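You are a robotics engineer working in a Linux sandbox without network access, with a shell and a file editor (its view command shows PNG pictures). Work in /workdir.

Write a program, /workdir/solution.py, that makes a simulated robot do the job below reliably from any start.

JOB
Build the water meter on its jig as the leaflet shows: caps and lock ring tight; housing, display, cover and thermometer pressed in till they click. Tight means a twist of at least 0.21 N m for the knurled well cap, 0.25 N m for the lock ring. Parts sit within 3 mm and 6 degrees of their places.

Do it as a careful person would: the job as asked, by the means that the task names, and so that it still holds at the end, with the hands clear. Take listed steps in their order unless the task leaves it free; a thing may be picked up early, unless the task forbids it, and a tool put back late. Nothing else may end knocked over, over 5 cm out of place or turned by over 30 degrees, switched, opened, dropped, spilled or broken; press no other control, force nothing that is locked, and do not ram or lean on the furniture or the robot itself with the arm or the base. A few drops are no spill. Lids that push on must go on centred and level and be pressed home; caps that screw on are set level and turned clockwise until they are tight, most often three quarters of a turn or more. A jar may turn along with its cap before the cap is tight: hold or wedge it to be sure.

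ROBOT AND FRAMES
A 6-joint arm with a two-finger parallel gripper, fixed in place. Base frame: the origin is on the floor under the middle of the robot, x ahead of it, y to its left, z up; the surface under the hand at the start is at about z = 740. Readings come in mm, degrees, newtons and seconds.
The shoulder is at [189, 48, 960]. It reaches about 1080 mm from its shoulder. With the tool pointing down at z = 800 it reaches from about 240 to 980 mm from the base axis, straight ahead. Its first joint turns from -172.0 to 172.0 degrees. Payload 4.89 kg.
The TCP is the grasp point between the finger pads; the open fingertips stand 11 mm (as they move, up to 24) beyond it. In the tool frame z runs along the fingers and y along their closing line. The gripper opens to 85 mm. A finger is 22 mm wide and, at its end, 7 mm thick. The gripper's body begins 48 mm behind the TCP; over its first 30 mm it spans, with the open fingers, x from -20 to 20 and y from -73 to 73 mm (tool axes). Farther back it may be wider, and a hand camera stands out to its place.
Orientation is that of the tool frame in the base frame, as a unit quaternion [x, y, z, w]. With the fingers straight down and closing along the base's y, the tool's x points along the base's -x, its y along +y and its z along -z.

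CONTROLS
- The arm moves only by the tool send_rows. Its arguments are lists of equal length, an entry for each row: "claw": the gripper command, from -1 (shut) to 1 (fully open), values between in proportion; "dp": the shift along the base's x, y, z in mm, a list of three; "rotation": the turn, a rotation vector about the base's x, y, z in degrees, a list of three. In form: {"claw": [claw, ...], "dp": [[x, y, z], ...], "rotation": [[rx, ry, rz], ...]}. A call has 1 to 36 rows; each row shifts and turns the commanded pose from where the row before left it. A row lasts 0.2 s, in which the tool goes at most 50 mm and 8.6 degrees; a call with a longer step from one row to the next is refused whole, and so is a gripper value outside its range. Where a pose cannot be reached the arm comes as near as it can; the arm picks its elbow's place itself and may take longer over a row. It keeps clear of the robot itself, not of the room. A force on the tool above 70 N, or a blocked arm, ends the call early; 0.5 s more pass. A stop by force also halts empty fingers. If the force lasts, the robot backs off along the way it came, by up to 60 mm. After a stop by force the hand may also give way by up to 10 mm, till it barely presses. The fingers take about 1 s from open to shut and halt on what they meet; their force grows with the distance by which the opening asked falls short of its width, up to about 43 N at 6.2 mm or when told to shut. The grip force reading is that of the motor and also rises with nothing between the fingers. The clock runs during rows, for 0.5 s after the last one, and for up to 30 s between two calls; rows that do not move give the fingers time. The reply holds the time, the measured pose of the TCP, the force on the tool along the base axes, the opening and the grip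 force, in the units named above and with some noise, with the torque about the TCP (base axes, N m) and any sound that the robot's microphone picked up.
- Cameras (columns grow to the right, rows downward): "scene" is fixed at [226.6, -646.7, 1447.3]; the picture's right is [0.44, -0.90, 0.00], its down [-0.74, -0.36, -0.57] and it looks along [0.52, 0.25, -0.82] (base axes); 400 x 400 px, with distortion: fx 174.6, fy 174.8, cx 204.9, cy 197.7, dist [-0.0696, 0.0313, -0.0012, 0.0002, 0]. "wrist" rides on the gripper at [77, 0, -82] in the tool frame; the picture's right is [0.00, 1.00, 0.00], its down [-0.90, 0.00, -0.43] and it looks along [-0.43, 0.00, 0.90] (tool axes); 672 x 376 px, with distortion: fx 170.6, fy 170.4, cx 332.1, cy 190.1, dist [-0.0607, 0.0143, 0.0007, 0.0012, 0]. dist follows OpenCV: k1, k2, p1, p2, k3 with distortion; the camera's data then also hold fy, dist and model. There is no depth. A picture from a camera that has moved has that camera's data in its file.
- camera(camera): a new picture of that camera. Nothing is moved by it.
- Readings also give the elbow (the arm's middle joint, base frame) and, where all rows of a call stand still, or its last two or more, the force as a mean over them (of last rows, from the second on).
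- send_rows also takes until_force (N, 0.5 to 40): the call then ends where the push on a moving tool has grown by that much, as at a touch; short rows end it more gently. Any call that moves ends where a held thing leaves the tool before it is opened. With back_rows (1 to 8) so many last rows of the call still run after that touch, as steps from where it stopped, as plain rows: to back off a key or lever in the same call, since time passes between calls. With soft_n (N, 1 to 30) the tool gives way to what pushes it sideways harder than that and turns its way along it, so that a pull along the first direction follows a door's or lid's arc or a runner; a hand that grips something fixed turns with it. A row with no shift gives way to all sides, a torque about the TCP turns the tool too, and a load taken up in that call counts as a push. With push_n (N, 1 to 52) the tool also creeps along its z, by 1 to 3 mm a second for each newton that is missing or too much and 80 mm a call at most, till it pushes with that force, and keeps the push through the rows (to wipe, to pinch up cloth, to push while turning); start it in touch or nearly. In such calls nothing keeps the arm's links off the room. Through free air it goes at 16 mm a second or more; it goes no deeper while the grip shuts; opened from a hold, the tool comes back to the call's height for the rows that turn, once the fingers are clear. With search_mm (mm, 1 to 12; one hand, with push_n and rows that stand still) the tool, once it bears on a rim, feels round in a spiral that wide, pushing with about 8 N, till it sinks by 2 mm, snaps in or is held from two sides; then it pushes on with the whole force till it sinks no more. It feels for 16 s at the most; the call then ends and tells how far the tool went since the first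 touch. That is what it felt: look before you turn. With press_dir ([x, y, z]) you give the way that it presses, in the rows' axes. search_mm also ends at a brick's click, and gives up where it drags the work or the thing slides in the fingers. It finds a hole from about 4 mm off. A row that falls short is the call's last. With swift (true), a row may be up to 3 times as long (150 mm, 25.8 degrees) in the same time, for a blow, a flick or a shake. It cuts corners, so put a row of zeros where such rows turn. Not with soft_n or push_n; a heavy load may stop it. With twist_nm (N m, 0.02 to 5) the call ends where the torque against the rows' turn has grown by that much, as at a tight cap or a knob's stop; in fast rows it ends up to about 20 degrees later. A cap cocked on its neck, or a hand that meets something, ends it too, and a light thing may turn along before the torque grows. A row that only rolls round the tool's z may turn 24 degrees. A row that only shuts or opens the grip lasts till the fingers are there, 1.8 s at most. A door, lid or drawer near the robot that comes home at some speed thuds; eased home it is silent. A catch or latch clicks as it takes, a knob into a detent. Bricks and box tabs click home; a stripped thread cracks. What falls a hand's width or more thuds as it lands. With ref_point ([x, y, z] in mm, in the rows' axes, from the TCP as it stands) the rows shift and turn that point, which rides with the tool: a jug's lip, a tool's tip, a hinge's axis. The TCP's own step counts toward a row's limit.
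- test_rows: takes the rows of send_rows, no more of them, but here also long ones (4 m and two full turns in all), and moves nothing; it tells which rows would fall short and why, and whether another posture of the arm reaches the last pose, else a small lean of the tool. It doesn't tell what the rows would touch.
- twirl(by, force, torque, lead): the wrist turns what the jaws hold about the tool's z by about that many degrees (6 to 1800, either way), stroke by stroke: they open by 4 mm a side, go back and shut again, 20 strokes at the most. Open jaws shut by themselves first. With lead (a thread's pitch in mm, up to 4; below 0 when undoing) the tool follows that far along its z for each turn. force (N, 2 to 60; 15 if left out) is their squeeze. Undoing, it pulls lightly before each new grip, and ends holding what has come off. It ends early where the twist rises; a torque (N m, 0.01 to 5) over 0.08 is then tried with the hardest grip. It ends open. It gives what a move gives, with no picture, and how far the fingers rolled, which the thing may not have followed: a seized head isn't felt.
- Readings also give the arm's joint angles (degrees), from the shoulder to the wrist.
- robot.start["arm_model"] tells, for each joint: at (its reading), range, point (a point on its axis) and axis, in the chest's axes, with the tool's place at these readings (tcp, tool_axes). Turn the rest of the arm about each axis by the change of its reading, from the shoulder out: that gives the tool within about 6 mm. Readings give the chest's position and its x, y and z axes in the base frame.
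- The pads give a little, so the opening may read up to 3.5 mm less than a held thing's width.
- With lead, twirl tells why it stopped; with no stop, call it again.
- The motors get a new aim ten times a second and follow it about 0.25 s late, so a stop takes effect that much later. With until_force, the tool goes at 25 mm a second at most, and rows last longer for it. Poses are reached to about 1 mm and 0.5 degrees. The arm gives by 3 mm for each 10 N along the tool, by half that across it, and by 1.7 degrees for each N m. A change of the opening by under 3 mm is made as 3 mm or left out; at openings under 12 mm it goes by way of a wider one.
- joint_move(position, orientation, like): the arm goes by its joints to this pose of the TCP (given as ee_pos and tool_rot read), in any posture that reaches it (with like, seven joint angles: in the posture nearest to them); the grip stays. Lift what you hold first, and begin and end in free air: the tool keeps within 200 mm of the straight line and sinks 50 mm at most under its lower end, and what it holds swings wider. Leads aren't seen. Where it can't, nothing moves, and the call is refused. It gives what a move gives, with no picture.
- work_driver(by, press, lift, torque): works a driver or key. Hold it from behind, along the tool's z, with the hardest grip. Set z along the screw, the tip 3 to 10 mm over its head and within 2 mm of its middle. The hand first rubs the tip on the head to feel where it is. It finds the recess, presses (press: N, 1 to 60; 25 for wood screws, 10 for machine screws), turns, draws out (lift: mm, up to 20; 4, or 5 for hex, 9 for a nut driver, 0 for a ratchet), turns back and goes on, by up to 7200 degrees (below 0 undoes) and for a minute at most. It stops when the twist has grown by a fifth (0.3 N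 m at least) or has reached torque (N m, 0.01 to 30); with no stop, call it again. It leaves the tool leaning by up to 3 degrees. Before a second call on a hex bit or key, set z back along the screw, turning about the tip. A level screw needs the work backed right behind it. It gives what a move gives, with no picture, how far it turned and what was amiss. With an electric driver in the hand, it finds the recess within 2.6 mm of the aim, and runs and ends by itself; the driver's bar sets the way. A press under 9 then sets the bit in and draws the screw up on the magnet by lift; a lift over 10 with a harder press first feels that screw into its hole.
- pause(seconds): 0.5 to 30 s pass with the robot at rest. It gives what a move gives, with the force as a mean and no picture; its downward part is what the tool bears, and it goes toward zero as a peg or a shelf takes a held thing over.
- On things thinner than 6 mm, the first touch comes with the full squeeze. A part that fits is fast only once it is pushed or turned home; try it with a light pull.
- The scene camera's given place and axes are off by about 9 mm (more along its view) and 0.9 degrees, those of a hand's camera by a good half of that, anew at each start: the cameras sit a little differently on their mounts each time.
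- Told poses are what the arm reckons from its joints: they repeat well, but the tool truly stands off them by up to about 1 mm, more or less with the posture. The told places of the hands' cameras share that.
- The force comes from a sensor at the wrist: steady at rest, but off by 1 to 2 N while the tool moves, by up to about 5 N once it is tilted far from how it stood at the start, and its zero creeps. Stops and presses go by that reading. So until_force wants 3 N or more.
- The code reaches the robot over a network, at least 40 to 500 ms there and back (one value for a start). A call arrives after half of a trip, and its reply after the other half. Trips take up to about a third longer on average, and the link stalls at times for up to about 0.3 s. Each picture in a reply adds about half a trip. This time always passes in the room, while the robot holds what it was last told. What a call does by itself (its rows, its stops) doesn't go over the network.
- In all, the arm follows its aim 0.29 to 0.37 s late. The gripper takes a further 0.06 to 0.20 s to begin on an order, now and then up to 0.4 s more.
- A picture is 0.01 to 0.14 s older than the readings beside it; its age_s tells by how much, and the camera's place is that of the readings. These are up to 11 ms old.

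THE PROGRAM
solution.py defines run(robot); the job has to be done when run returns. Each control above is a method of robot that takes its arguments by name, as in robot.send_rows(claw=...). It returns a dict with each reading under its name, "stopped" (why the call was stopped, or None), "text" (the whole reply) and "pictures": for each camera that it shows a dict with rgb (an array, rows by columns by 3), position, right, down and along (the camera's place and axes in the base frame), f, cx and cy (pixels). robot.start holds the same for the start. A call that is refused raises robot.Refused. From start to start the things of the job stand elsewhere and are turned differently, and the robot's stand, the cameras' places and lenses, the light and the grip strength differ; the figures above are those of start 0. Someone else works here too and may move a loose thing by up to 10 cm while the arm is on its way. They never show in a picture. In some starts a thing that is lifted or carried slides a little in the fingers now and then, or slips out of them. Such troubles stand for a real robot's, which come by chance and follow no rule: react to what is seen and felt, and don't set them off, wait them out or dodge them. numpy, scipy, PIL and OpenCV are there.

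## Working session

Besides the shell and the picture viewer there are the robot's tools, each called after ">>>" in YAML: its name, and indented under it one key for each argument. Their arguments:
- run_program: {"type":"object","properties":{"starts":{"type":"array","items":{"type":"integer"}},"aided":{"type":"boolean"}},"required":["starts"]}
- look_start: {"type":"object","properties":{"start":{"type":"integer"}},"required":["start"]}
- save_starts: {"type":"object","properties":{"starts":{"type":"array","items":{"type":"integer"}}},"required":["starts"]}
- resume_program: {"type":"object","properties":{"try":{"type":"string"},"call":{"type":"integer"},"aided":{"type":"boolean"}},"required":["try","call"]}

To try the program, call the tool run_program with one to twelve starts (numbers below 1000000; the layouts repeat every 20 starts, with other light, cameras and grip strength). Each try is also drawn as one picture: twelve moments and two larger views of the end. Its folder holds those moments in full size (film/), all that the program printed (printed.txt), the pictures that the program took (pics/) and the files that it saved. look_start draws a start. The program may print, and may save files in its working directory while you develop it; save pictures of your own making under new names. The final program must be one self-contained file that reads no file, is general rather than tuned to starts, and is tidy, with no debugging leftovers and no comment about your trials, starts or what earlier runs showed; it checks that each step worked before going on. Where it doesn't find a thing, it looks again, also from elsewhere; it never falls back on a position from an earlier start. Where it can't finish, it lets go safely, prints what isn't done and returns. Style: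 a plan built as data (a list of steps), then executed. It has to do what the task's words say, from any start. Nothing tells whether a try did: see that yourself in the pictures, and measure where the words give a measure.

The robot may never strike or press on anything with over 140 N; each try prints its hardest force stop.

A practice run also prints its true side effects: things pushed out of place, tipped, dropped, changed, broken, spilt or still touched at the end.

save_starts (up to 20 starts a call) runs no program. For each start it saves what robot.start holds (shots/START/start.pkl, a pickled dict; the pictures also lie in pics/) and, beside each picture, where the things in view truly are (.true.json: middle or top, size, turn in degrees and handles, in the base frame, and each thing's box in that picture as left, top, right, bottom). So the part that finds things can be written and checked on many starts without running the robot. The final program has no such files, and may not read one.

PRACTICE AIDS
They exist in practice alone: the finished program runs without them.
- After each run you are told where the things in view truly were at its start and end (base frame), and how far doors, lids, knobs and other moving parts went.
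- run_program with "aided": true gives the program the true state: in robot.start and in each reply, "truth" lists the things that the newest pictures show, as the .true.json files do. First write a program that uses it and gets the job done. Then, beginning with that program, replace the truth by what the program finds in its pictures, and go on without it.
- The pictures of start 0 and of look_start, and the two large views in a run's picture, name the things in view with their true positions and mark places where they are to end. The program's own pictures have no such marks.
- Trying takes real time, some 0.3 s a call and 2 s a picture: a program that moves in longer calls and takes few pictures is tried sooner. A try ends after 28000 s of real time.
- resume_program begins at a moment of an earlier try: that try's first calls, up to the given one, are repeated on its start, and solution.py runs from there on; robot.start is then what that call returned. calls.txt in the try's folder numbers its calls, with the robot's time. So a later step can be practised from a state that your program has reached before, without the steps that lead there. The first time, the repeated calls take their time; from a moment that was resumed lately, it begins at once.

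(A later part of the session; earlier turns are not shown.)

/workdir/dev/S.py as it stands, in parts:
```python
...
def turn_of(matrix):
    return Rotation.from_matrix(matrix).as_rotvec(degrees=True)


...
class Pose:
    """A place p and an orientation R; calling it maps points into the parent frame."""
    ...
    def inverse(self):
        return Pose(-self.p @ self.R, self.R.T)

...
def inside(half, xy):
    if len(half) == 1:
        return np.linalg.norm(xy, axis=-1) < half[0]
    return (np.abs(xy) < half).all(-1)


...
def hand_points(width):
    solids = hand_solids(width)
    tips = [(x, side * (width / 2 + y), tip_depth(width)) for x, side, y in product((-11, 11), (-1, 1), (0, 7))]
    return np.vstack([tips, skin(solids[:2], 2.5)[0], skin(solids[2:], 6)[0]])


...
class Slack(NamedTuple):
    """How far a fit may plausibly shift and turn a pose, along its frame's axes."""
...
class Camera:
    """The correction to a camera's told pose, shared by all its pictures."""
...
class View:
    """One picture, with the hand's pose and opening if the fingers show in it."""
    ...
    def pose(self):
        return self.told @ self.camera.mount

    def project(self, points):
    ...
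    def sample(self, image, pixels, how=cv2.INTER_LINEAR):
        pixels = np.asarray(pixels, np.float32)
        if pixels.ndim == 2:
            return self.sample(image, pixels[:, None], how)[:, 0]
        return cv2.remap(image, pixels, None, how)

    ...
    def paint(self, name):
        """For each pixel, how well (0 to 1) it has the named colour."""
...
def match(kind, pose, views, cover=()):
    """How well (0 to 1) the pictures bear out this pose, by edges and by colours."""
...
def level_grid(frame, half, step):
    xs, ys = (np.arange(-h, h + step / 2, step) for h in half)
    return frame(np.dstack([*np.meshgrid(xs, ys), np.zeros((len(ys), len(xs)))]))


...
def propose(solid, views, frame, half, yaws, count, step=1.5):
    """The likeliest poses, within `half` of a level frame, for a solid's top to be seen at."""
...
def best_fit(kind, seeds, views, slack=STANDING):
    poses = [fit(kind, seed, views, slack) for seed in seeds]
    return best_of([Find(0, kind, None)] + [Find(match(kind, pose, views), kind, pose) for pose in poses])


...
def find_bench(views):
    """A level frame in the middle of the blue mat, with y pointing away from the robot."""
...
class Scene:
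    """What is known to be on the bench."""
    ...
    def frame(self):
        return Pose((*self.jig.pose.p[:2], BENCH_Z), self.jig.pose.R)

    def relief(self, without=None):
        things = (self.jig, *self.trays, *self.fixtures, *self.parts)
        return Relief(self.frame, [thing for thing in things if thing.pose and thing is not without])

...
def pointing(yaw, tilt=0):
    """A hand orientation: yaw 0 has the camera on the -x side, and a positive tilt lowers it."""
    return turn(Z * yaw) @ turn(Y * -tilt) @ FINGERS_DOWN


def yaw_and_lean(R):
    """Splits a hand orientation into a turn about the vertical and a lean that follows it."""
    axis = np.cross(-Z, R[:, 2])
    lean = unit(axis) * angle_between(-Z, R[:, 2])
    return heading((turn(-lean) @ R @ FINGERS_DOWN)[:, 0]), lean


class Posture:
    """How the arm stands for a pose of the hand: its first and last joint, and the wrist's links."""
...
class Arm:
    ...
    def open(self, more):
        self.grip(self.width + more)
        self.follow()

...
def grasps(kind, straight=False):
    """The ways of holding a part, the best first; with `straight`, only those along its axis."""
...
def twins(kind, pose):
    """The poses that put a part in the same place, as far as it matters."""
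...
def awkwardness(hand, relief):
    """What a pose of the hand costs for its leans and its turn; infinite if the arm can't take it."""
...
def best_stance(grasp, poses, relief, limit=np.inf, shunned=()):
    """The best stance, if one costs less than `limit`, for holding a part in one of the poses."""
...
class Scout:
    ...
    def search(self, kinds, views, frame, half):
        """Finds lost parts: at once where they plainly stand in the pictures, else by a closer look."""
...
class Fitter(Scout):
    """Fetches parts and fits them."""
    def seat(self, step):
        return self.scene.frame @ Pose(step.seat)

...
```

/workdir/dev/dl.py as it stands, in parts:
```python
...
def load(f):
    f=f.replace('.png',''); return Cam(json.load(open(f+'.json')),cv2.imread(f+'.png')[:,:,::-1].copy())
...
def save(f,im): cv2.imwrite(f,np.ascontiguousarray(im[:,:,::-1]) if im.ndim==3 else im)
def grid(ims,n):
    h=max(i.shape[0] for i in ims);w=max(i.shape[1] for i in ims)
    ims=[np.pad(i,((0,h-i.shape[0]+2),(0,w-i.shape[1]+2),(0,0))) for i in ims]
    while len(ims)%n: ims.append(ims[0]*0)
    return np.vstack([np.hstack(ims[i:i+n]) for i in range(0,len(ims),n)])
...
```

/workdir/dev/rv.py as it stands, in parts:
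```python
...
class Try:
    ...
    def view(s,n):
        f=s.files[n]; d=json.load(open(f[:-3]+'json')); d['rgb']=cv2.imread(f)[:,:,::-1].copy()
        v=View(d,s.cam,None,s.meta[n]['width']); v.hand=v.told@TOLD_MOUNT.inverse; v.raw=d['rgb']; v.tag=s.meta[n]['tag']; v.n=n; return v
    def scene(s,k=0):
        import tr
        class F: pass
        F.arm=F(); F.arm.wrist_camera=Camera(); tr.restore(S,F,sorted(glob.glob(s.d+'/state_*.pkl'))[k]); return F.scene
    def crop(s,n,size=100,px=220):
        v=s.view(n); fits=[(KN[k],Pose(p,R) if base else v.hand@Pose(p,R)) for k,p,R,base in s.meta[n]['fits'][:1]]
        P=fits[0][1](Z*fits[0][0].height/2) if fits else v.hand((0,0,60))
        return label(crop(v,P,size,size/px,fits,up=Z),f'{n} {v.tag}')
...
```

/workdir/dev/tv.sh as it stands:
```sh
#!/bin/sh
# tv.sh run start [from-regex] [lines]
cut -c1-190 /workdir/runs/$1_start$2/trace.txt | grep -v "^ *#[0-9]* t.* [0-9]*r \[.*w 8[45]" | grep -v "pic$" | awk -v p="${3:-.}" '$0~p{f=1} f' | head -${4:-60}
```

```bash
cd /workdir/dev; tail -8 ../runs/016_start107/trace.txt | cut -c1-330; tail -3 ../runs/016_start107/calls.txt | cut -c1-400; echo; ./tv.sh 016 118 "== shield" 14; ./tv.sh 016 110 "slipped" 1;  grep -B6 "slipped" ../runs/016_start110/trace.txt | cut -c1-180; python rv.py 16 102 0 "#(2|8|12|14|20|24) "; grep -c . ../runs/016_start102/trace.txt
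```

```text
   #32 pic
   #33 t78.4 15r [ 385.4 -180.6   77.1] F [0.4 0.5 1. ] Tz -0.02 w 85.1 q -56 
   #34 pic
   #35 t80.6 15r [ 365.2 -205.6   77.4] F [1.6 0.9 1. ] Tz -0.05 w 85.1 q -84  out of reach, approached as far as the arm can: row 6 (row 6: the arm would meet the robot's body; short by 7.
   !! the arm did not get there (out of reach)
stand_clear
 #36 t81.8 2r [ 365.4 -205.8   90.5] F [0.5 0.8 1. ] Tz -0.05 w 85.1 q -84 
 #37 t85.5 15r [  -0.6 -201.4  259.5] F [-0.3 -0.7 -0.5] Tz -0.01 w 85.1 q 9 
35 80.6 s send_rows
36 81.8 s send_rows
37 85.5 s send_rows

== shield ring real 2361
 plan -> c3.0 g0.0 w33.4 [lean0 yaw-30 +14]->[lean0 yaw1 +7] True
 pick
  #300 t690.2 11r [252.8 -91.2  83.6] F [0.6 0.4 0. ] Tz 0.0 w 47.2 q 6 
  #301 t691.3 2r [252.  -91.6  55.6] F [0.7 0.4 0.5] Tz 0.0 w 47.2 q 6 
  #302 pic TRUE [252.3 -91.4][ 4. 16.] y-33 t0
  hover <shield ring 0.56 [252.3 -91.7   4. ] y0 t0.0> moved [-0.1  0.3  0. ]
  #303 t692.6 2r [251.8 -91.5  40.8] F [0.1 0.3 0.7] Tz 0.0 w 47.2 q 7 
  #304 t693.9 3r until_force=5 [252.1 -91.5  32.5] F [0.7 0.5 0.5] Tz -0.01 w 47.2 q 7 
  #305 t696.3 3r [252.7 -91.4  32.5] F [0.9 0.8 0.5] Tz -0.01 w 33.9 q 6 
   #306 pic TRUE [252.3 -91.4][ 4. 16.] y-33 t0
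  sight_in_hand -> <shield ring 0.67 [ 0.3  0.3 28.5] rot[ 0.  0. -0.]>
 insert
  lower
   !! it slipped out of the fingers
  #723 t1528.9 3r [  15.4 -145.2   28.2] F [ 0.6  0.7 -0.1] Tz 0.02 w 12.1 q -73 
   #724 pic TRUE [   2.8 -141. ][-16.  38.] y-137 t107
  sight_in_hand -> <impeller 0.25 [-39.3   0.    9.8] rot[-0.  0.  0.]>
 park
  lower
   #725 t1531.2 3r [  15.7 -146.1   90.7] F [ 0.6  0.5 -0.1] Tz 0.0 w 7.2 q -73 STOP row 3: the held thing left the tool; the commanded 
   !! it slipped out of the fingers
54
```

View /workdir/runs/016_start102/film.png

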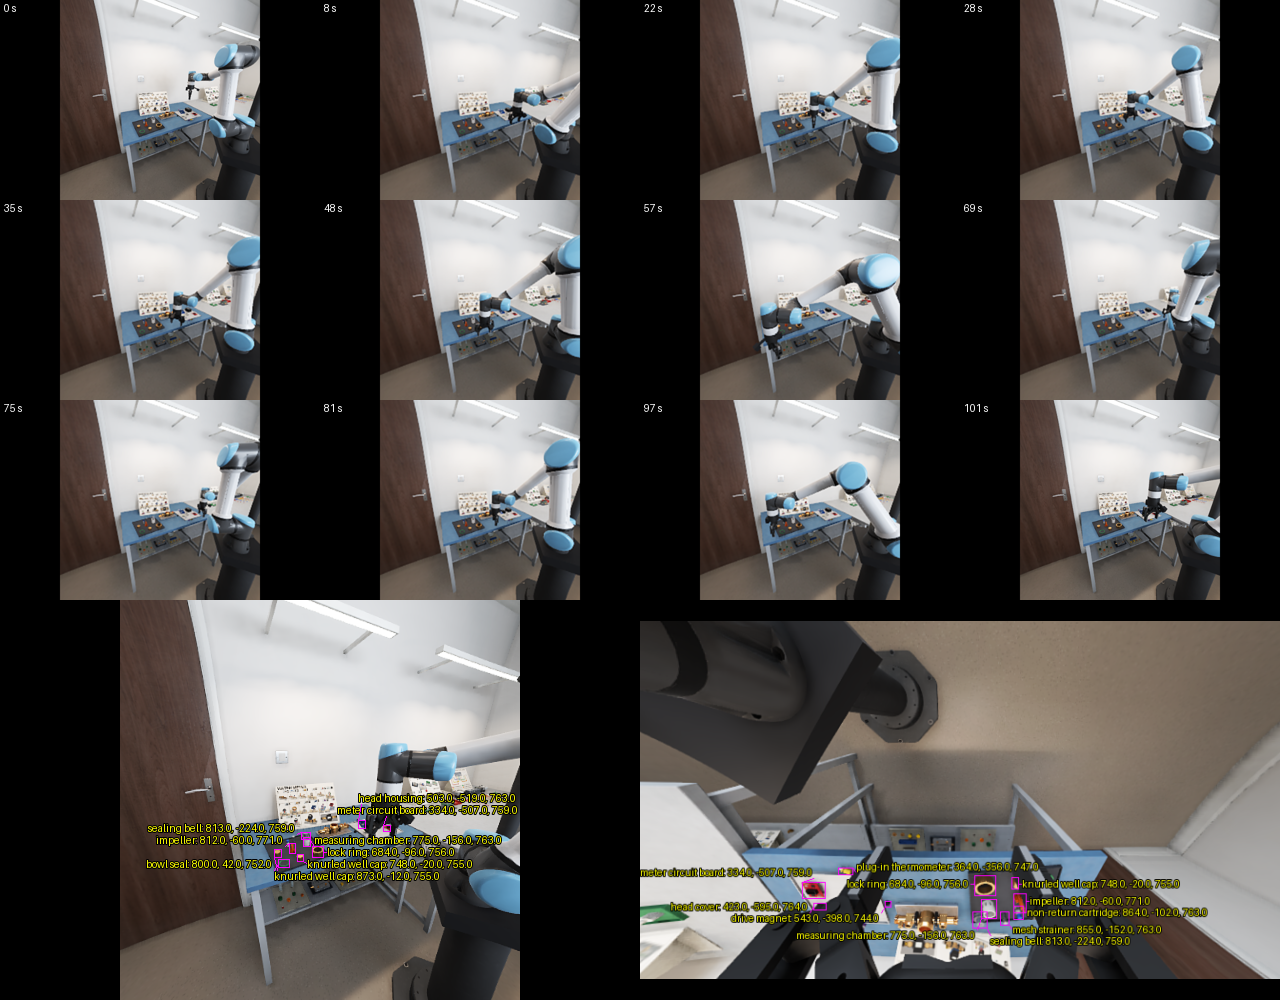

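```bash
cd /workdir/dev; grep -A12 "^ *#35 " ../runs/016_start107/trace.txt | head -1 | cut -c1-400; grep -o "out of reach.*" ../runs/016_start107/*.txt | head -2 | cut -c1-400; grep -E "assign|search|<" ../runs/016_start107/trace.txt | cut -c1-250; cat > t9.py <<'E'
from rv import *
t=Try(*sys.argv[1:3]); V=[t.view(n) for n in sorted(t.meta)][1:14]
sc=Scene(t.jig); print(t.jig.p,t.jig.yaw,t.cam.mount.p,turn_of(t.cam.mount.R))
for kind, side in ((WHITE_TRAY, 1), (DARK_TRAY, -1)):
    top = kind.solids[0]._replace(top=kind.solids[1].top, hole=())
    seeds = propose(top, V, sc.frame @ Pose((300 * side, -60, 0)), (270, 230), np.arange(-30, 31, 2), 3, 3)
    for s in seeds:
        f=best_fit(kind,[s],V); print(kind.name,s.p,s.yaw,f.score,f.pose and f.pose.p)
print([ (x['name'],x['centre'],x['yaw']) for e in t.meta.values() for x in e['truth'] if 'tray' in x['name']][:4])
dl.save('a.png',dl.grid([V[i].raw for i in (0,2,9,12)],2))
E
python t9.py 16 102
```

```text
   #35 t80.6 15r [ 365.2 -205.6   77.4] F [1.6 0.9 1. ] Tz -0.05 w 85.1 q -84  out of reach, approached as far as the arm can: row 6 (row 6: the arm would meet the robot's body; short by 7.
../runs/016_start107/printed.txt:out of reach).
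../runs/016_start107/trace.txt:out of reach, approached as far as the arm can: row 6 (row 6: the arm would meet the robot's body; short by 7.
 search
  assign>0.50 strainer:0.71 cartridge:0.58 cap:0.70 cap:0.67 chamber:0.81 impeller:0.54 seal:0.67 bell:0.65 ring:0.74 ring:0.63 cell:0.57 cell:0.51 board:0.63 block:0.69 cover:0.55 holder:0.63
[523.89 -57.2  740.  ] -134.96095552995146 [ 4.66 -2.41 -9.33] [-0.45 -0.16  0.12]
head parts tray [ 259.54 -208.7   740.  ] -134.96095552995146 0.17809784207182458 [ 260.13 -209.2   740.  ]
head parts tray [ 272.26 -195.96  740.  ] -134.96095552995146 0.1709005214652886 [ 272.65 -196.69  740.  ]
head parts tray [ 337.97 -130.16  740.  ] -134.96095552995146 0.20190761224660844 [ 339.04 -130.23  740.  ]
wet parts tray [611.47  88.53 740.  ] -134.96095552995146 0.0442659215916412 [611.05  87.6  740.  ]
wet parts tray [653.87 130.98 740.  ] -134.96095552995146 0.044366262241753635 [653.87 132.14 740.  ]
wet parts tray [624.19 101.26 740.  ] -134.96095552995146 0.045309285182639276 [623.95 100.83 740.  ]
[('wet parts tray', [806.0, -81.0, 745.0], -130.0), ('wet parts tray', [806.0, -81.0, 745.0], -130.0), ('wet parts tray', [806.0, -81.0, 745.0], -130.0), ('wet parts tray', [806.0, -81.0, 745.0], -130.0)]
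```

View /workdir/dev/a.png

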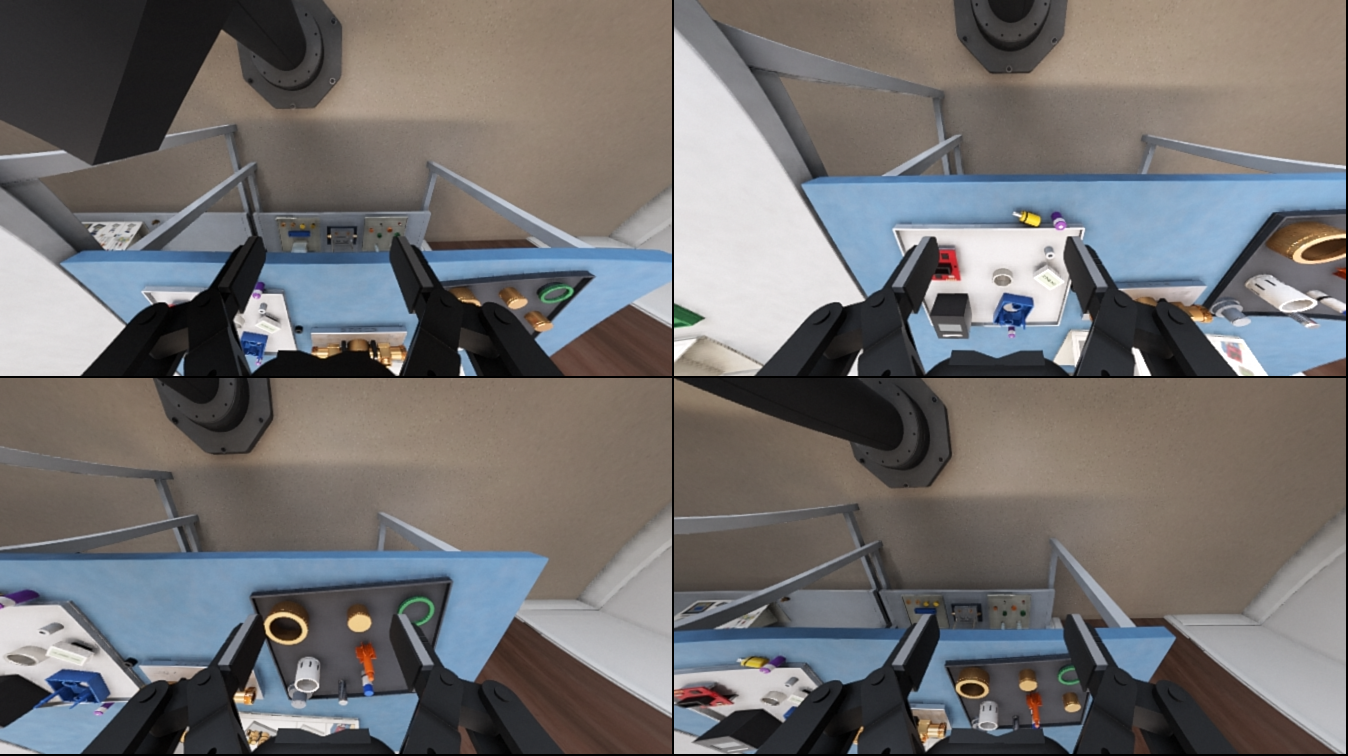

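```bash
cd /workdir; ls shots | tr '\n' ' '; ls runs/016_start102 runs/016_start102/pics | head -20 | tr '\n' ' '; cd dev; cat > t10.py <<'E'
from rv import *
import os
def pic(f):
    d=json.load(open(f[:-3]+'json')); d['rgb']=cv2.imread(f)[:,:,::-1].copy(); return d
for d in sorted(glob.glob('/workdir/shots/*'),key=lambda d:int(d.split('/')[-1])):
    st=pickle.load(open(d+'/start.pkl','rb')); P=st['pictures']
    T=[x for f in glob.glob(d+'/pics/*.true.json') for x in (lambda j:j if isinstance(j,list) else j.get('things',[]))(json.load(open(f))) if 'jig' in x['name']]
    b=find_bench([View(P['scene'],Camera()),View(P['wrist'],Camera())])
    print(d.split('/')[-1],b.p[:2].round(),round(b.yaw),T and b.inverse(T[0]['centre'])[:2].round(),end=' | ')
E
python t10.py; head -5 ../runs/016_start102/trace.txt | cut -c1-150; python rv.py 16 102 0 "#(2) "; cp ../runs/016_start102/pics/000_scene.png b.png
```

```text
0 1 10 11 12 13 14 15 16 17 18 19 2 3 4 5 6 7 8 9 runs/016_start102: calls.txt film film.png meta.pkl pics printed.txt solution.py state_0051.pkl trace.txt  runs/016_start102/pics: 000_scene.json 000_scene.png 000_wrist.json 000_wrist.png 002_wrist.json 002_wrist.png 006_wrist.json 006_wrist.png 0 [ 683. -408.] -135 [] | 1 [ 674. -264.] -135 [] | 2 [ 716. -381.] -135 [] | 3 [ 578. -388.] -135 [] | 4 [ 717. -444.] -134 [] | 5 [ 784. -377.] -135 [] | 6 [ 688. -270.] -135 [] | 7 [ 648. -304.] -134 [] | 8 [ 689. -429.] -135 [] | 9 [ 760. -413.] -135 [] | 10 [ 612. -335.] -135 [] | 11 [ 640. -243.] -135 [] | 12 [ 595. -420.] -135 [] | 13 [ 706. -381.] -135 [] | 14 [ 635. -325.] -136 [] | 15 [ 621. -332.] -134 [] | 16 [ 649. -436.] -135 [] | 17 [ 569. -319.] -135 [] | 18 [ 647. -308.] -135 [] | 19 [ 829. -326.] -135 [] | take_bearings
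 #1 t3.6 9r [  0.  -33.6 267.6] F [ 0.4 -0.2  0.3] Tz 0.01 w 85.3 q 7 
 #2 pic
 #3 t7.9 11r [ 150.5 -102.4  137. ] F [ 0.6 -0.1  0.2] Tz 0.01 w 85.3 q 0 
 #4 t9.3 2r [ 149.8 -103.3  123.5] F [ 0.1 -0.1  0.6] Tz 0.02 w 85.3 q 0 
```

```bash
cd /workdir/dev; cat > t10.py <<'E'
from rv import *
def pic(f):
    d=json.load(open(f[:-3]+'json')); d['rgb']=cv2.imread(f)[:,:,::-1].copy(); return d
d='/workdir/runs/016_start102/pics/000_'
V=[View(pic(d+c+'.png'),Camera()) for c in('scene','wrist')]
print(find_bench(V).p)
grid = level_grid(Pose((600, -200, BENCH_Z)), (900, 1100), 5)
ims=[]
for v in V:
    px=v.project(grid); ims+= [(v.sample(v.rgb,px)*255).astype(np.uint8),np.dstack([(v.sample(v.paint('mat')*v.clear,px)*255).astype(np.uint8)]*3)]
dl.save('a.png',dl.grid(ims,4))
E
python t10.py
```

```text
[ 609.29 -274.71  740.  ]
```

View /workdir/dev/a.png

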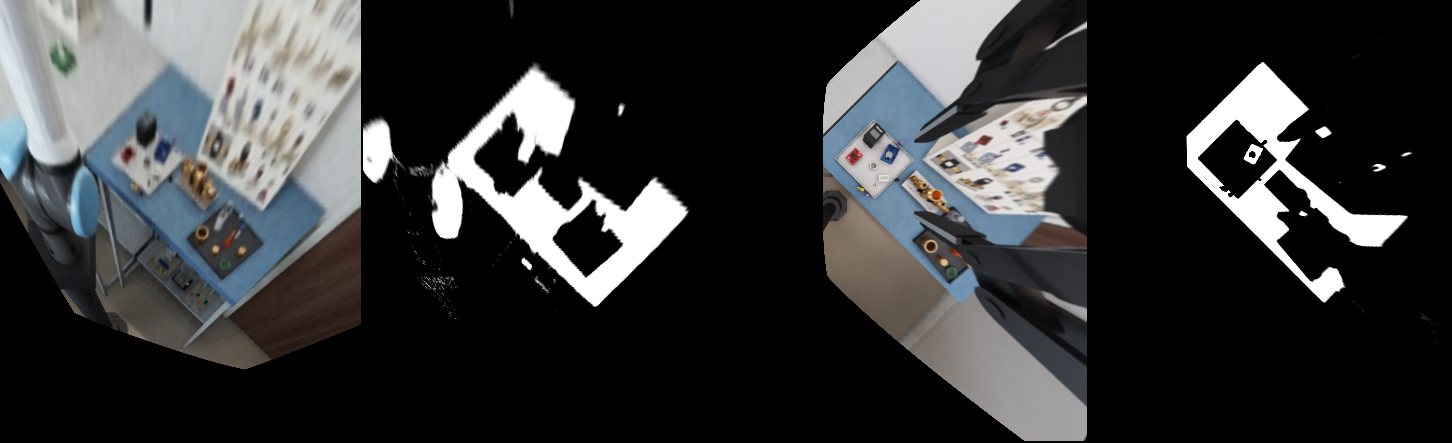

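```bash
cd /workdir/dev; cat > t10.py <<'E'
from rv import *
import time
def pic(f):
    d=json.load(open(f[:-3]+'json')); d['rgb']=cv2.imread(f)[:,:,::-1].copy(); return d
def fb(views):
    grid = level_grid(Pose((600, -200, BENCH_Z)), (1000, 1100), 10)
    mat = np.max([view.sample(view.paint("mat") * view.clear, view.project(grid)) for view in views], 0)
    def fitness(yaw):
        xy = level_grid(Pose(yaw=-yaw), (700, 700), 10)[..., :2]
        rim = np.float32(inside((540,320), xy)) - 0.6*inside((420,200), xy)-0.3*inside((600,380), xy)
        score = cv2.filter2D(mat, -1, rim.astype(np.float32), borderType=cv2.BORDER_CONSTANT)
        return score.max(), yaw, *grid.reshape(-1,3)[score.argmax()]
    s,yaw,*m=max(map(fitness,range(0,180,3)))
    b=Pose(m,yaw=yaw)
    return s,b if b.R[:, 1] @ b.p > 0 else b @ Pose(yaw=180)
for d in sorted(glob.glob('/workdir/runs/016*'))+sorted(glob.glob('/workdir/shots/*')):
    V=[View(pic(glob.glob(d+'/pics/*'+c+'.png' if 'shots' in d else d+'/pics/000_'+c+'.png')[0]),Camera()) for c in('scene','wrist')]
    t0=time.time(); s,b=fb(V); o=find_bench(V); s2,b2=fb(V[1:]); s3,b3=fb(V[:1])
    print(d[-6:],round(s),o.inverse(b.p)[:2].round(),round(b.yaw),'| w',o.inverse(b2.p)[:2].round(),'s',o.inverse(b3.p)[:2].round(),end=' ')
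    if 'runs' in d:
        t=Try(16,d.split('start')[-1]); v=t.view(2); v.camera=Camera()
        seeds = propose(JIG.solids[0], [v], b, (260, 260), np.arange(-24, 25, 4), 5, 3)
        print('jig',b.inverse(t.jig.p)[:2].round(),[(round(best_fit(JIG,[q],[v],Slack((9, 9, 0), (0, 0, 5))).score,2),round(np.linalg.norm(q.p-t.jig.p))) for q in seeds[:3]],end='')
    print()
E
python t10.py | cut -c1-150
```

```text
art100 1357 [ 3. -6.] -138 | w [-11. -20.] s [ 3. -6.] Traceback (most recent call last):
  File "/workdir/dev/t10.py", line 21, in <module>
    t=Try(16,d.split('start')[-1]); v=t.view(2); v.camera=Camera()
                                      ~~~~~~^^^
  File "/workdir/dev/rv.py", line 12, in view
    f=s.files[n]; d=json.load(open(f[:-3]+'json')); d['rgb']=cv2.imread(f)[:,:,::-1].copy()
      ~~~~~~~^^^
KeyError: 2
```

```bash
cd /workdir/dev; sed -i 's/v=t.view(2);/v=t.view(min(t.meta));/' t10.py; python t10.py | cut -c1-150 | awk 'NR<=12 || NR%3==0'
```

```text
art100 1357 [ 3. -6.] -138 | w [-11. -20.] s [ 3. -6.] jig [-19. -63.] [(0.17, 152), (0.7, 6), (0.32, 14)]
art102 2015 [  2. 132.] -135 | w [  2. 160.] s [ -5. 124.] jig [ -97. -346.] [(0.13, 515), (0.16, 482), (0.16, 484)]
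art106 2022 [5. 0.] -135 | w [19.  0.] s [-2.  8.] jig [ -9. -63.] [(0.16, 160), (0.66, 9), (0.13, 166)]
art107 1792 [ 5. -4.] -135 | w [ 5. 11.] s [-9. -4.] jig [ -8. -54.] [(0.69, 1), (0.19, 152), (0.14, 161)]
art108 1379 [-51.  -2.] -135 | w [-50. -30.] s [-58.   5.] jig [-16. -68.] [(0.75, 12), (0.18, 167), (0.13, 188)]
art109 1887 [7. 7.] -135 | w [36.  7.] s [ 0. 14.] jig [ 13. -53.] [(0.74, 7), (0.16, 195), (0.13, 253)]
art110 1951 [-5. -1.] -135 | w [ 2. -8.] s [2. 6.] jig [ 12. -69.] [(0.68, 11), (0.09, 214), (0.11, 216)]
art113 1677 [-2.  2.] -135 | w [5. 9.] s [-2.  2.] jig [ -8. -53.] [(0.63, 6), (0.17, 183), (0.16, 180)]
art116 1964 [-2.  3.] -135 | w [ 5. 10.] s [-16. -12.] jig [ -8. -67.] [(0.61, 10), (0.21, 186), (0.12, 222)]
art117 1922 [ 0. -3.] -135 | w [29. -4.] s [ 0. -3.] jig [  7. -54.] [(0.66, 11), (0.14, 172), (0.17, 178)]
art118 1867 [ 2. -7.] -135 | w [  2. -21.] s [ 2. -7.] jig [ -8. -55.] [(0.56, 1), (0.08, 230), (0.14, 194)]
art119 1766 [ 2. -5.] -135 | w [44. -5.] s [-12.  -5.] jig [ 25. -67.] [(0.67, 3), (0.11, 252), (0.15, 199)]
ots/10 1795 [-2. -5.] -135 | w [33.  2.] s [-2. -5.] 
ots/13 1854 [ 4. -5.] -135 | w [11.  2.] s [4. 9.] 
ots/16 1899 [2. 4.] -135 | w [ 16. -11.] s [2. 4.] 
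ots/19 1845 [2. 4.] -135 | w [-126.  -11.] s [ 2. 18.] 
hots/4 1860 [-5. -1.] -135 | w [-5. -1.] s [16.  6.] 
hots/7 1830 [3. 5.] -135 | w [3. 5.] s [ 3. -9.] 
```

```bash
cd /workdir/dev; cat > t11.py <<'E'
from rv import *
t=Try(16,107); fr=Pose((*t.jig.p[:2],740),t.jig.R); print(t.jig.p)
v=t.view(34); P=Posture(v.hand); print(v.hand.p,yaw_and_lean(v.hand.R),P.joints,P.stretch,P.roll,P.swing)
v=t.view(32); P=Posture(v.hand); print(v.hand.p,yaw_and_lean(v.hand.R),P.joints,P.stretch,P.roll,P.swing)
R=fr.R@pointing(90+70,30); h=Pose(fr((365,-205,77)),R); P=Posture(h); print(h.p,P.joints,P.stretch,P.roll,P.swing)
R=fr.R@pointing(90+35,30); h=Pose(fr((375,-195,77)),R); P=Posture(h); print(h.p,P.joints,P.stretch,P.roll,P.swing)
dl.save('a.png',dl.grid([t.view(n).raw for n in (32,34)],2))
print([ (x['name'],fr.inverse(x['centre']),x['tilt']) for x in t.meta[32]['truth'] if 'plug' in x['name'] or 'hous' in x['name'] or 'magn' in x['name']])
E
python t11.py; grep -n "look_round\|^ *#[23][0-9]" ../runs/016_start107/trace.txt | cut -c1-100 | tail -14
```

```text
[ 597.87 -265.91  740.  ]
[ 197.72 -411.63  817.55] (np.float64(-45.37221328756697), array([-21.56, -20.98,   0.  ])) [[ 113.13 -324.67 1026.94]
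 [ 137.29 -231.99  998.21]
 [   8.29 -198.36  998.21]] 208.5242362189601 55.449547369807384 -104.6094391772753
[ 138.01 -407.72  819.79] (np.float64(-115.18957974595439), array([-27.12,  12.83,   0.  ])) [[ 189.75 -298.33 1029.36]
 [ 190.81 -209.79  982.89]
 [  57.52 -208.2   982.89]] 209.47231071705488 21.53110614607095 -90.68295409009514
[ 194.76 -378.86  817.  ] [[  85.08 -429.95 1026.58]
 [ 108.87 -339.19 1061.16]
 [ -20.07 -305.38 1061.16]] 331.5121240198857 133.75579362379068 -104.69159427415411
[ 194.76 -393.    817.  ] [[  75.61 -371.94 1026.58]
 [ 107.35 -277.5  1035.13]
 [ -19.   -235.03 1035.13]] 259.082953122389 99.8527622223663 -108.57957890328103
[('head housing', array([294.12,  21.51,  23.  ]), 0), ('plug-in thermometer', array([210.66,  59.65,  11.  ]), 90)]
26: #25 t34.7 8r [-349.6   46.9  122.4] F [-0.2 -0.1 -0.3] Tz 0.0 w 85.1 q 32 
27: #26 pic
28: #27 t36.8 6r [-350.3 -103.7  122.8] F [ 0.3  0.3 -0.5] Tz -0.01 w 85.1 q 39 
29: #28 pic
30: #29 t39.3 8r [-149.2 -102.9  123.1] F [ 0.8 -0.3 -0.3] Tz 0.03 w 85.1 q 23 
31: #30 pic
34:  look_round
35:   #31 t74.3 21r [ 424.4 -225.    79.4] F [-0.3 -0.1 -0.3] Tz 0.0 w 85.1 q 22 
36:   #32 pic
37:   #33 t78.4 15r [ 385.4 -180.6   77.1] F [0.4 0.5 1. ] Tz -0.02 w 85.1 q -56 
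38:   #34 pic
39:   #35 t80.6 15r [ 365.2 -205.6   77.4] F [1.6 0.9 1. ] Tz -0.05 w 85.1 q -84  out of reach, appr
42: #36 t81.8 2r [ 365.4 -205.8   90.5] F [0.5 0.8 1. ] Tz -0.05 w 85.1 q -84 
43: #37 t85.5 15r [  -0.6 -201.4  259.5] F [-0.3 -0.7 -0.5] Tz -0.01 w 85.1 q 9 
```

```bash
cd /workdir/dev; ./tv.sh 016 117 "== lithium" 12; cat > t12.py <<'E'
from rv import *
t=Try(16,117); sc=t.scene(-1); f=Fitter.__new__(Fitter); f.scene=sc
for p in sc.parts:
    if not p.seated: print(p.kind.name,p.pose and sc.frame.inverse(p.pose.p),p.pose and p.pose.tilt)
print(len(grasps(CELL)),[g.cost for g in grasps(CELL)[:5]])
E
python t12.py; python - <<'E'
import pickle,glob
print({tuple(round(x) for x in pickle.load(open(f,'rb'))['chest position']) for f in glob.glob('/workdir/shots/*/start.pkl')})
E
```

```text
== lithium cell real 2381
  !! there is no room to take it
 look_round
  #317 pic TRUE [ 192.8 -156.4][ 4. 29.] y142 t0 [ 199.1 -120.4][ 4. 29.] y40 t0
  #319 pic TRUE [ 192.8 -156.4][ 4. 29.] y142 t0 [ 199.1 -120.4][ 4. 29.] y40 t0
  #321 pic TRUE [ 192.8 -156.4][ 4. 29.] y142 t0 [ 199.1 -120.4][ 4. 29.] y40 t0
 sight_in_seat -> <lithium cell 0.08 [-0.2 26.8 83.1] y0 t0.4>
 assign>0.40 cell:0.51
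     <lithium cell 0.51 [ 199.9 -118.9    4. ] y0 t0.0>
     <lithium cell 0.41 [ 194.  -155.1    4. ] y-0 t0.0>
     <lithium cell 0.29 [ 199.8 -118.9   28. ] y-0 t179.2>
 search
lithium cell None None
lithium cell [ 200.1 -119.     4. ] 0.00011459347208369784
meter circuit board [ 367.1 -112.2   14. ] 0.00011459665254114654
display block [ 254.2 -157.2    4. ] 0.00011459665254114654
plug-in thermometer [ 209.2 -183.    13.7] 94.06383423893688
head cover [376.3  29.5   4. ] 0.00011459665254114654
thermometer holder [ 203.5 -145.     4. ] 0.00011459347208369784
232 [0.0, 0.75, 0.75, 1.5, 1.5]
{(0, 0, 960)}
```

```bash
cd /workdir/dev; cat >> t12.py <<'E'
p=[p for p in sc.parts if p.kind is CELL and p.pose][0]; rel=sc.relief(p)
g=grasps(CELL)[0]
print(best_stance(g,twins(CELL,p.pose),rel)[::2],best_stance(g,twins(CELL,f.seat(PLAN[12])),rel)[::2])
h=p.pose@g.held.inverse; print(awkwardness(h,rel),rel.gap(h(hand_points(20)),1), rel.at(p.pose.p,1))
for q in sc.fixtures+sc.trays: print(q.kind.name,sc.frame.inverse(q.pose.p))
E
python t12.py | tail -9; grep "^ *part" ../runs/016_start117/trace.txt | grep -i "cell\|hold"
```

```text
232 [0.0, 0.75, 0.75, 1.5, 1.5]
(np.float64(0.00048466284420399026), 28.3) (np.float64(7.150137926239756e-05), 28.3)
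0.3227511321149067 17.654022629285237 744.0
leaflet [-84.2 144.8   0. ]
leaflet [ 35.8 143.8   0. ]
stand [-391.8 -140.9   10. ]
stand [ 367.1 -112.2   14. ]
head parts tray [288.8 -56.    0. ]
wet parts tray [-294.3  -65.1   -0. ]
part lithium cell [ 199.8 -119.     4. ] y0 t0.0
part lithium cell [ 200.1 -119.     4. ] y0 t0.0
part thermometer holder [ 203.5 -145.     4. ] y-0 t0.0
```

```bash
cd /workdir/runs; cat > ../dev/st2.py <<'E'
"""per-kind summaries from traces"""
import sys,glob,re,collections
D=collections.defaultdict(lambda:collections.defaultdict(list))
for f in sorted(glob.glob(f'/workdir/runs/{int(sys.argv[1]):03d}_start*/trace.txt')):
    k=None; prev=''
    for l in open(f):
        s=l.strip()
        if s.startswith('=='): k=s[3:].split(' real')[0]; first=set()
        if not k: continue
        def add(key,v):
            if key not in first or key in('tight',): D[k][key].append(v); first.add(key)
        m=re.match(r'hover <.* ([\d.]+) \[',s)
        if m: add('hover',m[1][1:])
        m=re.match(r'height (\S+)',s)
        if m: add('height',m[1])
        m=re.match(r'sight_in_seat -> <\D* ([\d.]+) \[\s*(\S+)\s+(\S+)\s+([^\]\s]+)',s)
        if m and 'check' in first: add('seat',f'{m[1][1:]}/{m[4]}')
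        if s=='check': first.add('check')
        if s=='look_round' and 'check' in first: add('again',f.split('start')[-1][:-10])
        if s.startswith('tighten'): add('tight',re.search(r'Tz (\S+)',prev)[1]+s[11:12])
        if 'search_mm' in s: add('search',f.split('start')[-1][:-10])
        if 'heard' in s and 'push_n' in s: add('click',re.search(r'push_n=(\S+)',s)[1])
        prev=s
for k,d in D.items():
    print(k); 
    for a,v in d.items():
        if len(sys.argv)<3 or a in sys.argv[2:]: print('   ',a,*v)
E
python ../dev/st2.py 16
```

```text
mesh strainer
    hover .63 .60 .45 .57 .44 .58 .48 .49 .45 .52
    height -0.3 -0.0 0.2 -0.1 -0.6 -0.2 -0.1 -0.4 0.2 24.5
    seat .47/25.4 .22/26.2 .40/25.4 .43/26.7 .35/26.9 .35/26.7 .34/27.1 .38/26.1 .32/27.8 .40/26.7
non-return cartridge
    hover .58 .56 .55 .56 .54 .54 .58 .60 .52 .59
    height -0.6 24.4 24.8 -0.9 -0.5 -1.3 -0.0 24.6 -1.1 -0.9
    seat .44/25.7 .35/26.6 .29/25.3 .36/25.6 .27/25.3 .39/24.9 .33/25.4 .35/26. .26/25.1 .39/25.8
    search 106 117
knurled well cap
    hover .55 .62 .50 .51 .59 .59 .61 .58 .61 .62 .58 .00 .63 .61 .57 .56 .59 .50 .61 .62
    height 5.6 19.4 6.8 6.2 6.4 6.4 0.1 0.3 6.7 5.8 5.7 6.1 6.8 6.1 7.0 6.7 6.1 6.2 6.4 0.2
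    tight 0.29T 0.37T 0.47T 0.16T 0.39T 0.35T 0.28T 0.24F 0.41T 0.43T 0.48T 0.48T 0.41T 0.33T 0.39T 0.29T 0.37T 0.28T 0.4T 0.22F 0.38T
    seat .53/46. .39/45. .41/44.7 .51/45. .50/45.7 .51/46.6 .46/47.6 .45/45.9 .48/46.2 .50/45.8 .50/46.7 .48/44.9 .48/44.9 .54/46.2 .50/46.2 .40/45.2 .42/45.1 .55/45.1 .52/45.1
    search 100
    again 109
measuring chamber
    hover .61 .70 .03 .66 .69 .65 .69 .60 .67
    height -0.5 -0.5 -0.1 24.7 24.7 -0.6 0.0 0.1 24.9
    seat .64/33.2 .68/32.7 .59/33.8 .60/33.8 .63/33.7 .59/34.2 .61/33.6 .63/33.4 .61/34.1
impeller
    hover .37 .50 .51 .51 .31 .41 .47 .39 .45
    height -0.0 -0.5 26.7 24.1 -0.3 22.8 -0.5
    seat .42/40. .40/37.8 .39/38.7 .40/37.8 .44/40.3
    search 110 116 118
bowl seal
    hover .60 .56 .61 .53 .61
    height -0.3 -0.5 -0.6 -0.7 -1.1
    seat .43/61.6 .39/62.2 .42/62. .33/60.7 .32/62.
drive magnet
    hover .53 .55 .53 .42 .49
    height -1.1 -0.9 -0.2 -1.7 -0.8
    seat .40/81.8 .42/84.1 .35/83.5 .30/82.7 .42/83.5
    again 108
sealing bell
    hover .50 .53 .57 .50 .52
    height 0.4 -1.3 -0.1 -2.9 -1.6
    seat .48/66.3 .50/66.4 .45/66.8 .40/66.2 .46/66.8
lock ring
    hover .70 .72 .70 .65 .72
    height 6.0 6.4 5.2 6.2
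    tight 0.55T 0.91T 0.64T 1.08T
    seat .63/53.6 .61/53.7 .59/53.6 .62/53.8
shield ring
    hover .58 .57 .56 .66
    height 0.3 -0.1 -0.2 -0.4
    seat .33/83. .55/79.9 .54/78.8 .54/80.
    again 108
head housing
    hover .48 .54 .37 .44
    height 1.8 1.6 0.8 1.0
    click 26.4 22.3 28 21.6
    seat .50/79.6 .54/80.1 .38/79.3 .52/79.8
```

```bash
cd /workdir/runs; python - <<'E'
import glob,re
for f in sorted(glob.glob('016_start*/trace.txt')):
    seq=[];k=''
    for l in open(f):
        s=l.strip()
        if s.startswith('=='): k=s.split()[-3]
        if 'twist_nm' in s: seq=[('S' if 'STOP' in s else '-')+re.search(r'Tz (\S+)',s)[1]+'q'+re.search(r' q (\S+)',s)[1]]
        elif s.startswith('tighten'): print(f[9:12],k,*seq,s[11:12])
        elif seq and ' Tz ' in s: seq.append(re.search(r'Tz (\S+)',s)[1].lstrip('0'))
E
../dev/tv.sh 016 119 "== lock" 75 | sed -n '14,60p' | cut -c1-150
```

```text
100 cap S-0.1q-39 .13 .05 .18 .17 .2 .24 .2 .21 .12 .24 .24 .29 T
106 cap S-0.07q-24 .1 .13 .13 .14 .08 .15 .14 .21 .19 .19 .34 .37 T
106 cap S-0.19q-40 .3 .24 .33 .31 .25 .46 .47 T
108 cap S-0.14q-54 .21 .21 .25 .29 .32 .26 .32 .33 .34 .27 .2 .16 T
108 cap S-0.16q-40 .22 .24 .2 .24 .31 .33 .2 .29 .37 .39 T
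108 ring S-0.68q4 .55 T
109 cap S-0.08q-23 .1 .12 .15 .07 .14 .13 .19 .3 .35 .33 .38 .35 T
109 cap S-0.07q-40 .12 .11 .08 .18 .18 .19 .22 .23 .26 .28 .22 .28 T
110 cap S-0.08q-38 .1 .09 .11 .1 .08 .15 .16 .13 .22 .25 .21 .24 F
110 cap S-0.23q-128 .33 .34 .37 .41 T
110 cap S-0.36q-37 .19 .23 .25 .3 .3 .26 .38 .43 T
113 cap S-0.13q-37 .08 .15 .14 .09 .24 .26 .2 .36 .26 .42 .48 T
113 cap S-0.29q-34 .08 .23 .13 .25 .22 .32 .3 .42 .48 T
116 cap S-0.33q-53 .18 .17 .22 .24 .26 .32 .34 .32 .34 .39 .41 T
116 cap S-0.06q66 .02 .05 .09 .09 .11 .15 .18 .19 .25 .26 .3 .33 T
117 cap S-0.03q-36 .07 .05 .07 .06 .15 .12 .09 .22 .25 .29 .22 .39 T
117 cap S-0.35q-38 .19 .26 .2 .32 .28 .27 .37 .33 .31 .32 .39 .29 T
117 ring S-0.68q8 .27 .84 .91 T
118 cap S-0.22q-23 .15 .04 .16 .22 .21 .17 .19 .35 .35 .38 .37 T
118 cap S-0.16q-36 .11 .11 .15 .13 .22 .22 .14 .32 .27 .29 .32 .28 T
118 ring S-0.35q6 .64 T
119 cap S-0.22q-36 .21 .21 .26 .3 .34 .38 .4 T
119 cap S-0.04q-41 .07 .1 .1 .13 .1 .14 .18 .21 .18 .21 .2 .22 F
119 cap S-0.19q-132 .26 .28 .31 .35 .35 .39 .38 T
119 ring S-0.8q10 .38 .93 1.08 T
  lower
   #297 t665.3 3r [-201.3 -146.2   96.9] F [ 0.1 -0.2 -1.9] Tz 0.03 w 58.3 q 1 
   #298 t668.3 11r [ -0.    0.5 149.8] F [-0.3  0.  -1.4] Tz 0.01 w 58.3 q -2 
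   #299 pic TRUE [-0.7 -0.2][114. 138.] y89 t0
   sight_in_hand -> <lock ring 0.75 [ 0.9 -0.1 35.7] rot[ 0. -0. -0.]>
   sight_in_hand -> <lock ring 0.76 [ 0.7 -0.1 35.8] rot[ 0.  -0.6  0. ]>
   #300 t670.2 2r [ -0.9   1.4 135.4] F [-0.3  0.2 -2.1] Tz 0.03 w 58.3 q -2 
   #301 t675.4 26r until_force=4 [-0.5  1.1 95.9] F [-0.8  0.2  0.1] Tz -0.01 w 58.3 q -2 STOP row 22: the force on the tool changed by as much as
  height 6.2
 screw
  #302 t677.8 8r push_n=2.9 soft_n=1 [-0.5  1.1 96. ] F [-0.1  0.1  0.6] Tz -0.01 w 58.0 q -2 
  #303 t680.4 9r twist_nm=0.2 [ 1.  -1.1 95.7] F [-0.6  0.3  2.3] Tz 0.06 w 58.0 q 132 
  #304 t682.9 3r [ 1.  -1.1 95.7] F [ 0.1 -0.1 -0.2] Tz 0.04 w 67.6 q 133 
  #305 t690.7 35r [ 0.7 -0.7 94.3] F [ 0.2 -0.3 -0.1] Tz 0.03 w 67.6 q -135 
  #306 t692.7 3r [ 0.2 -0.4 94.7] F [ 1.3  1.9 -0.2] Tz -0.01 w 58.0 q -135 
  #307 t697.2 18r twist_nm=0.2 [-0.  -0.  93.4] F [0.4 2.  2.8] Tz 0.07 w 58.0 q 135 
  #308 t699.2 3r [-0.  -0.  93.4] F [-0.9 -0.3 -0.4] Tz 0.04 w 67.6 q 135 
  #309 t707.0 35r [ 0.9  0.6 92.8] F [-0.3 -0.1 -0.2] Tz 0.02 w 67.6 q -136 
  #310 t709.1 3r [ 0.6  0.8 93.1] F [-0.3 -0.2 -0.2] Tz 0.01 w 58.0 q -136 
  #311 t713.5 18r twist_nm=0.2 [-0.9  0.4 91.8] F [-0.2  2.2  3.4] Tz 0.06 w 58.0 q 135 
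  #312 t715.3 3r [ 0.   0.6 90.9] F [-0.4  0.   0. ] Tz 0.03 w 67.6 q 135 
  #313 t723.2 35r [ 0.   0.8 91.1] F [-0.1 -0.1  0. ] Tz 0.01 w 67.6 q -135 
  #314 t725.0 3r [ 0.4  0.5 91.2] F [-3.7 -2.3  0.6] Tz -0.01 w 58.0 q -135 
  #315 t729.6 18r twist_nm=0.2 [-0.8  0.  89.7] F [ 0.8 -1.1  0.9] Tz 0.04 w 58.0 q 135 
  #316 t731.2 3r [-0.7 -0.3 89.3] F [-0.4 -0.3 -0.4] Tz 0.04 w 67.6 q 135 
  #317 t739.0 35r [-0.6 -0.3 89.6] F [-0.1 -0.5 -0.4] Tz 0.02 w 67.6 q -135 
  #318 t741.1 3r [ 0.  -0.4 89.7] F [-4.5  1.8  1.3] Tz -0.01 w 58.0 q -135 
  #319 t744.0 18r twist_nm=0.2 [-0.2  0.7 88.5] F [ 0.2  0.  -0.3] Tz -0.8 w 58.0 q 10 STOP row 12: the torque grew by the amount asked; the co
   #320 t745.5 3r [-0.2  0.5 88.5] F [-0.5  0.2 -0.3] Tz 0.38 w 58.0 q 10 
   #321 t746.9 3r [-0.   0.5 88.5] F [-0.3 -0.6 -0.3] Tz 0.93 w 58.0 q 12 
   #322 t748.3 3r [-0.   0.5 88.5] F [-0.9 -0.5  0. ] Tz 1.08 w 58.0 q 14 
  tighten -> True
  #323 t749.9 3r [-0.   0.5 88.6] F [ 0.2 -0.7 -0.4] Tz 0.02 w 67.6 q 16 
 check
  #324 t751.3 3r [  0.    0.5 133.5] F [-0.7  0.  -0.7] Tz 0.01 w 67.6 q 16 
  #325 pic TRUE [ 0.  -0.9][54. 78.] y81 t0
  sight_in_seat -> <lock ring 0.62 [-0.3  0.3 53.8] y-0 t0.4>
== shield ring real 2521
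 plan -> c3.4 g0.0 w33.4 [lean0 yaw-75 +14]->[lean0 yaw15 +7] True
 pick
  #326 t756.1 10r [176.8 -64.2  84.1] F [-0.1  0.5 -0.1] Tz 0.02 w 47.5 q 73 
  #327 t757.3 2r [176.6 -64.8  55. ] F [-0.1 -0.3  0.1] Tz 0.03 w 47.5 q 73 
  #328 pic TRUE [177.6 -63.8][ 4. 16.] y179 t0
  hover <shield ring 0.66 [177.  -63.8   4. ] y0 t0.0> moved [ 0.  0. -0.]
  #329 t759.0 2r [177.1 -63.3  41.4] F [-0.1 -0.1 -0.3] Tz 0.05 w 47.5 q 73 
  #330 t760.4 3r until_force=5 [177.1 -63.3  32.7] F [0. 0. 0.] Tz 0.05 w 47.5 q 73 
  #331 t762.2 3r [177.1 -63.4  32.7] F [0.1 0.  0.6] Tz 0.05 w 33.6 q 73 
```

```bash
cd /workdir/dev; cat > t13.py <<'E'
from rv import *
ims=[]
def add(s,pat,size,k=None,px=300):
    t=Try(16,s)
    ns=[n for n,e in t.meta.items() if re.search(pat,e['tag'])]
    for n in (ns if k is None else [ns[i] for i in k]): ims.append(t.crop(n,size,px))
add(119,'housing (pick|check)',125,(0,2)); add(108,'housing (pick|check)',125,(0,2))
add(106,'impeller (pick|lower)',75,(0,2)); add(109,'impeller (pick|check)',75,(0,2))
t=Try(16,110); n=[n for n,e in t.meta.items() if 'impeller look_round' in e['tag']][:3]; fr=t.jig
for i in n[:2]:
    x=[x for x in t.meta[i]['truth'] if x['name']=='impeller'][0]; ims.append(crop(t.view(i),x['centre'],80,80/300,up=Z))
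t=Try(16,100)
for i in (136,138):
    x=[x for x in t.meta[i]['truth'] if 'cap' in x['name'] and x['tilt']>90][0]; ims.append(crop(t.view(i),x['centre'],60,60/300,[(CAP,Pose((*x['centre'][:2],744)))],up=Z))
dl.save('a.png',dl.grid(ims,4))
E
python t13.py
```

```text
(no output)
```

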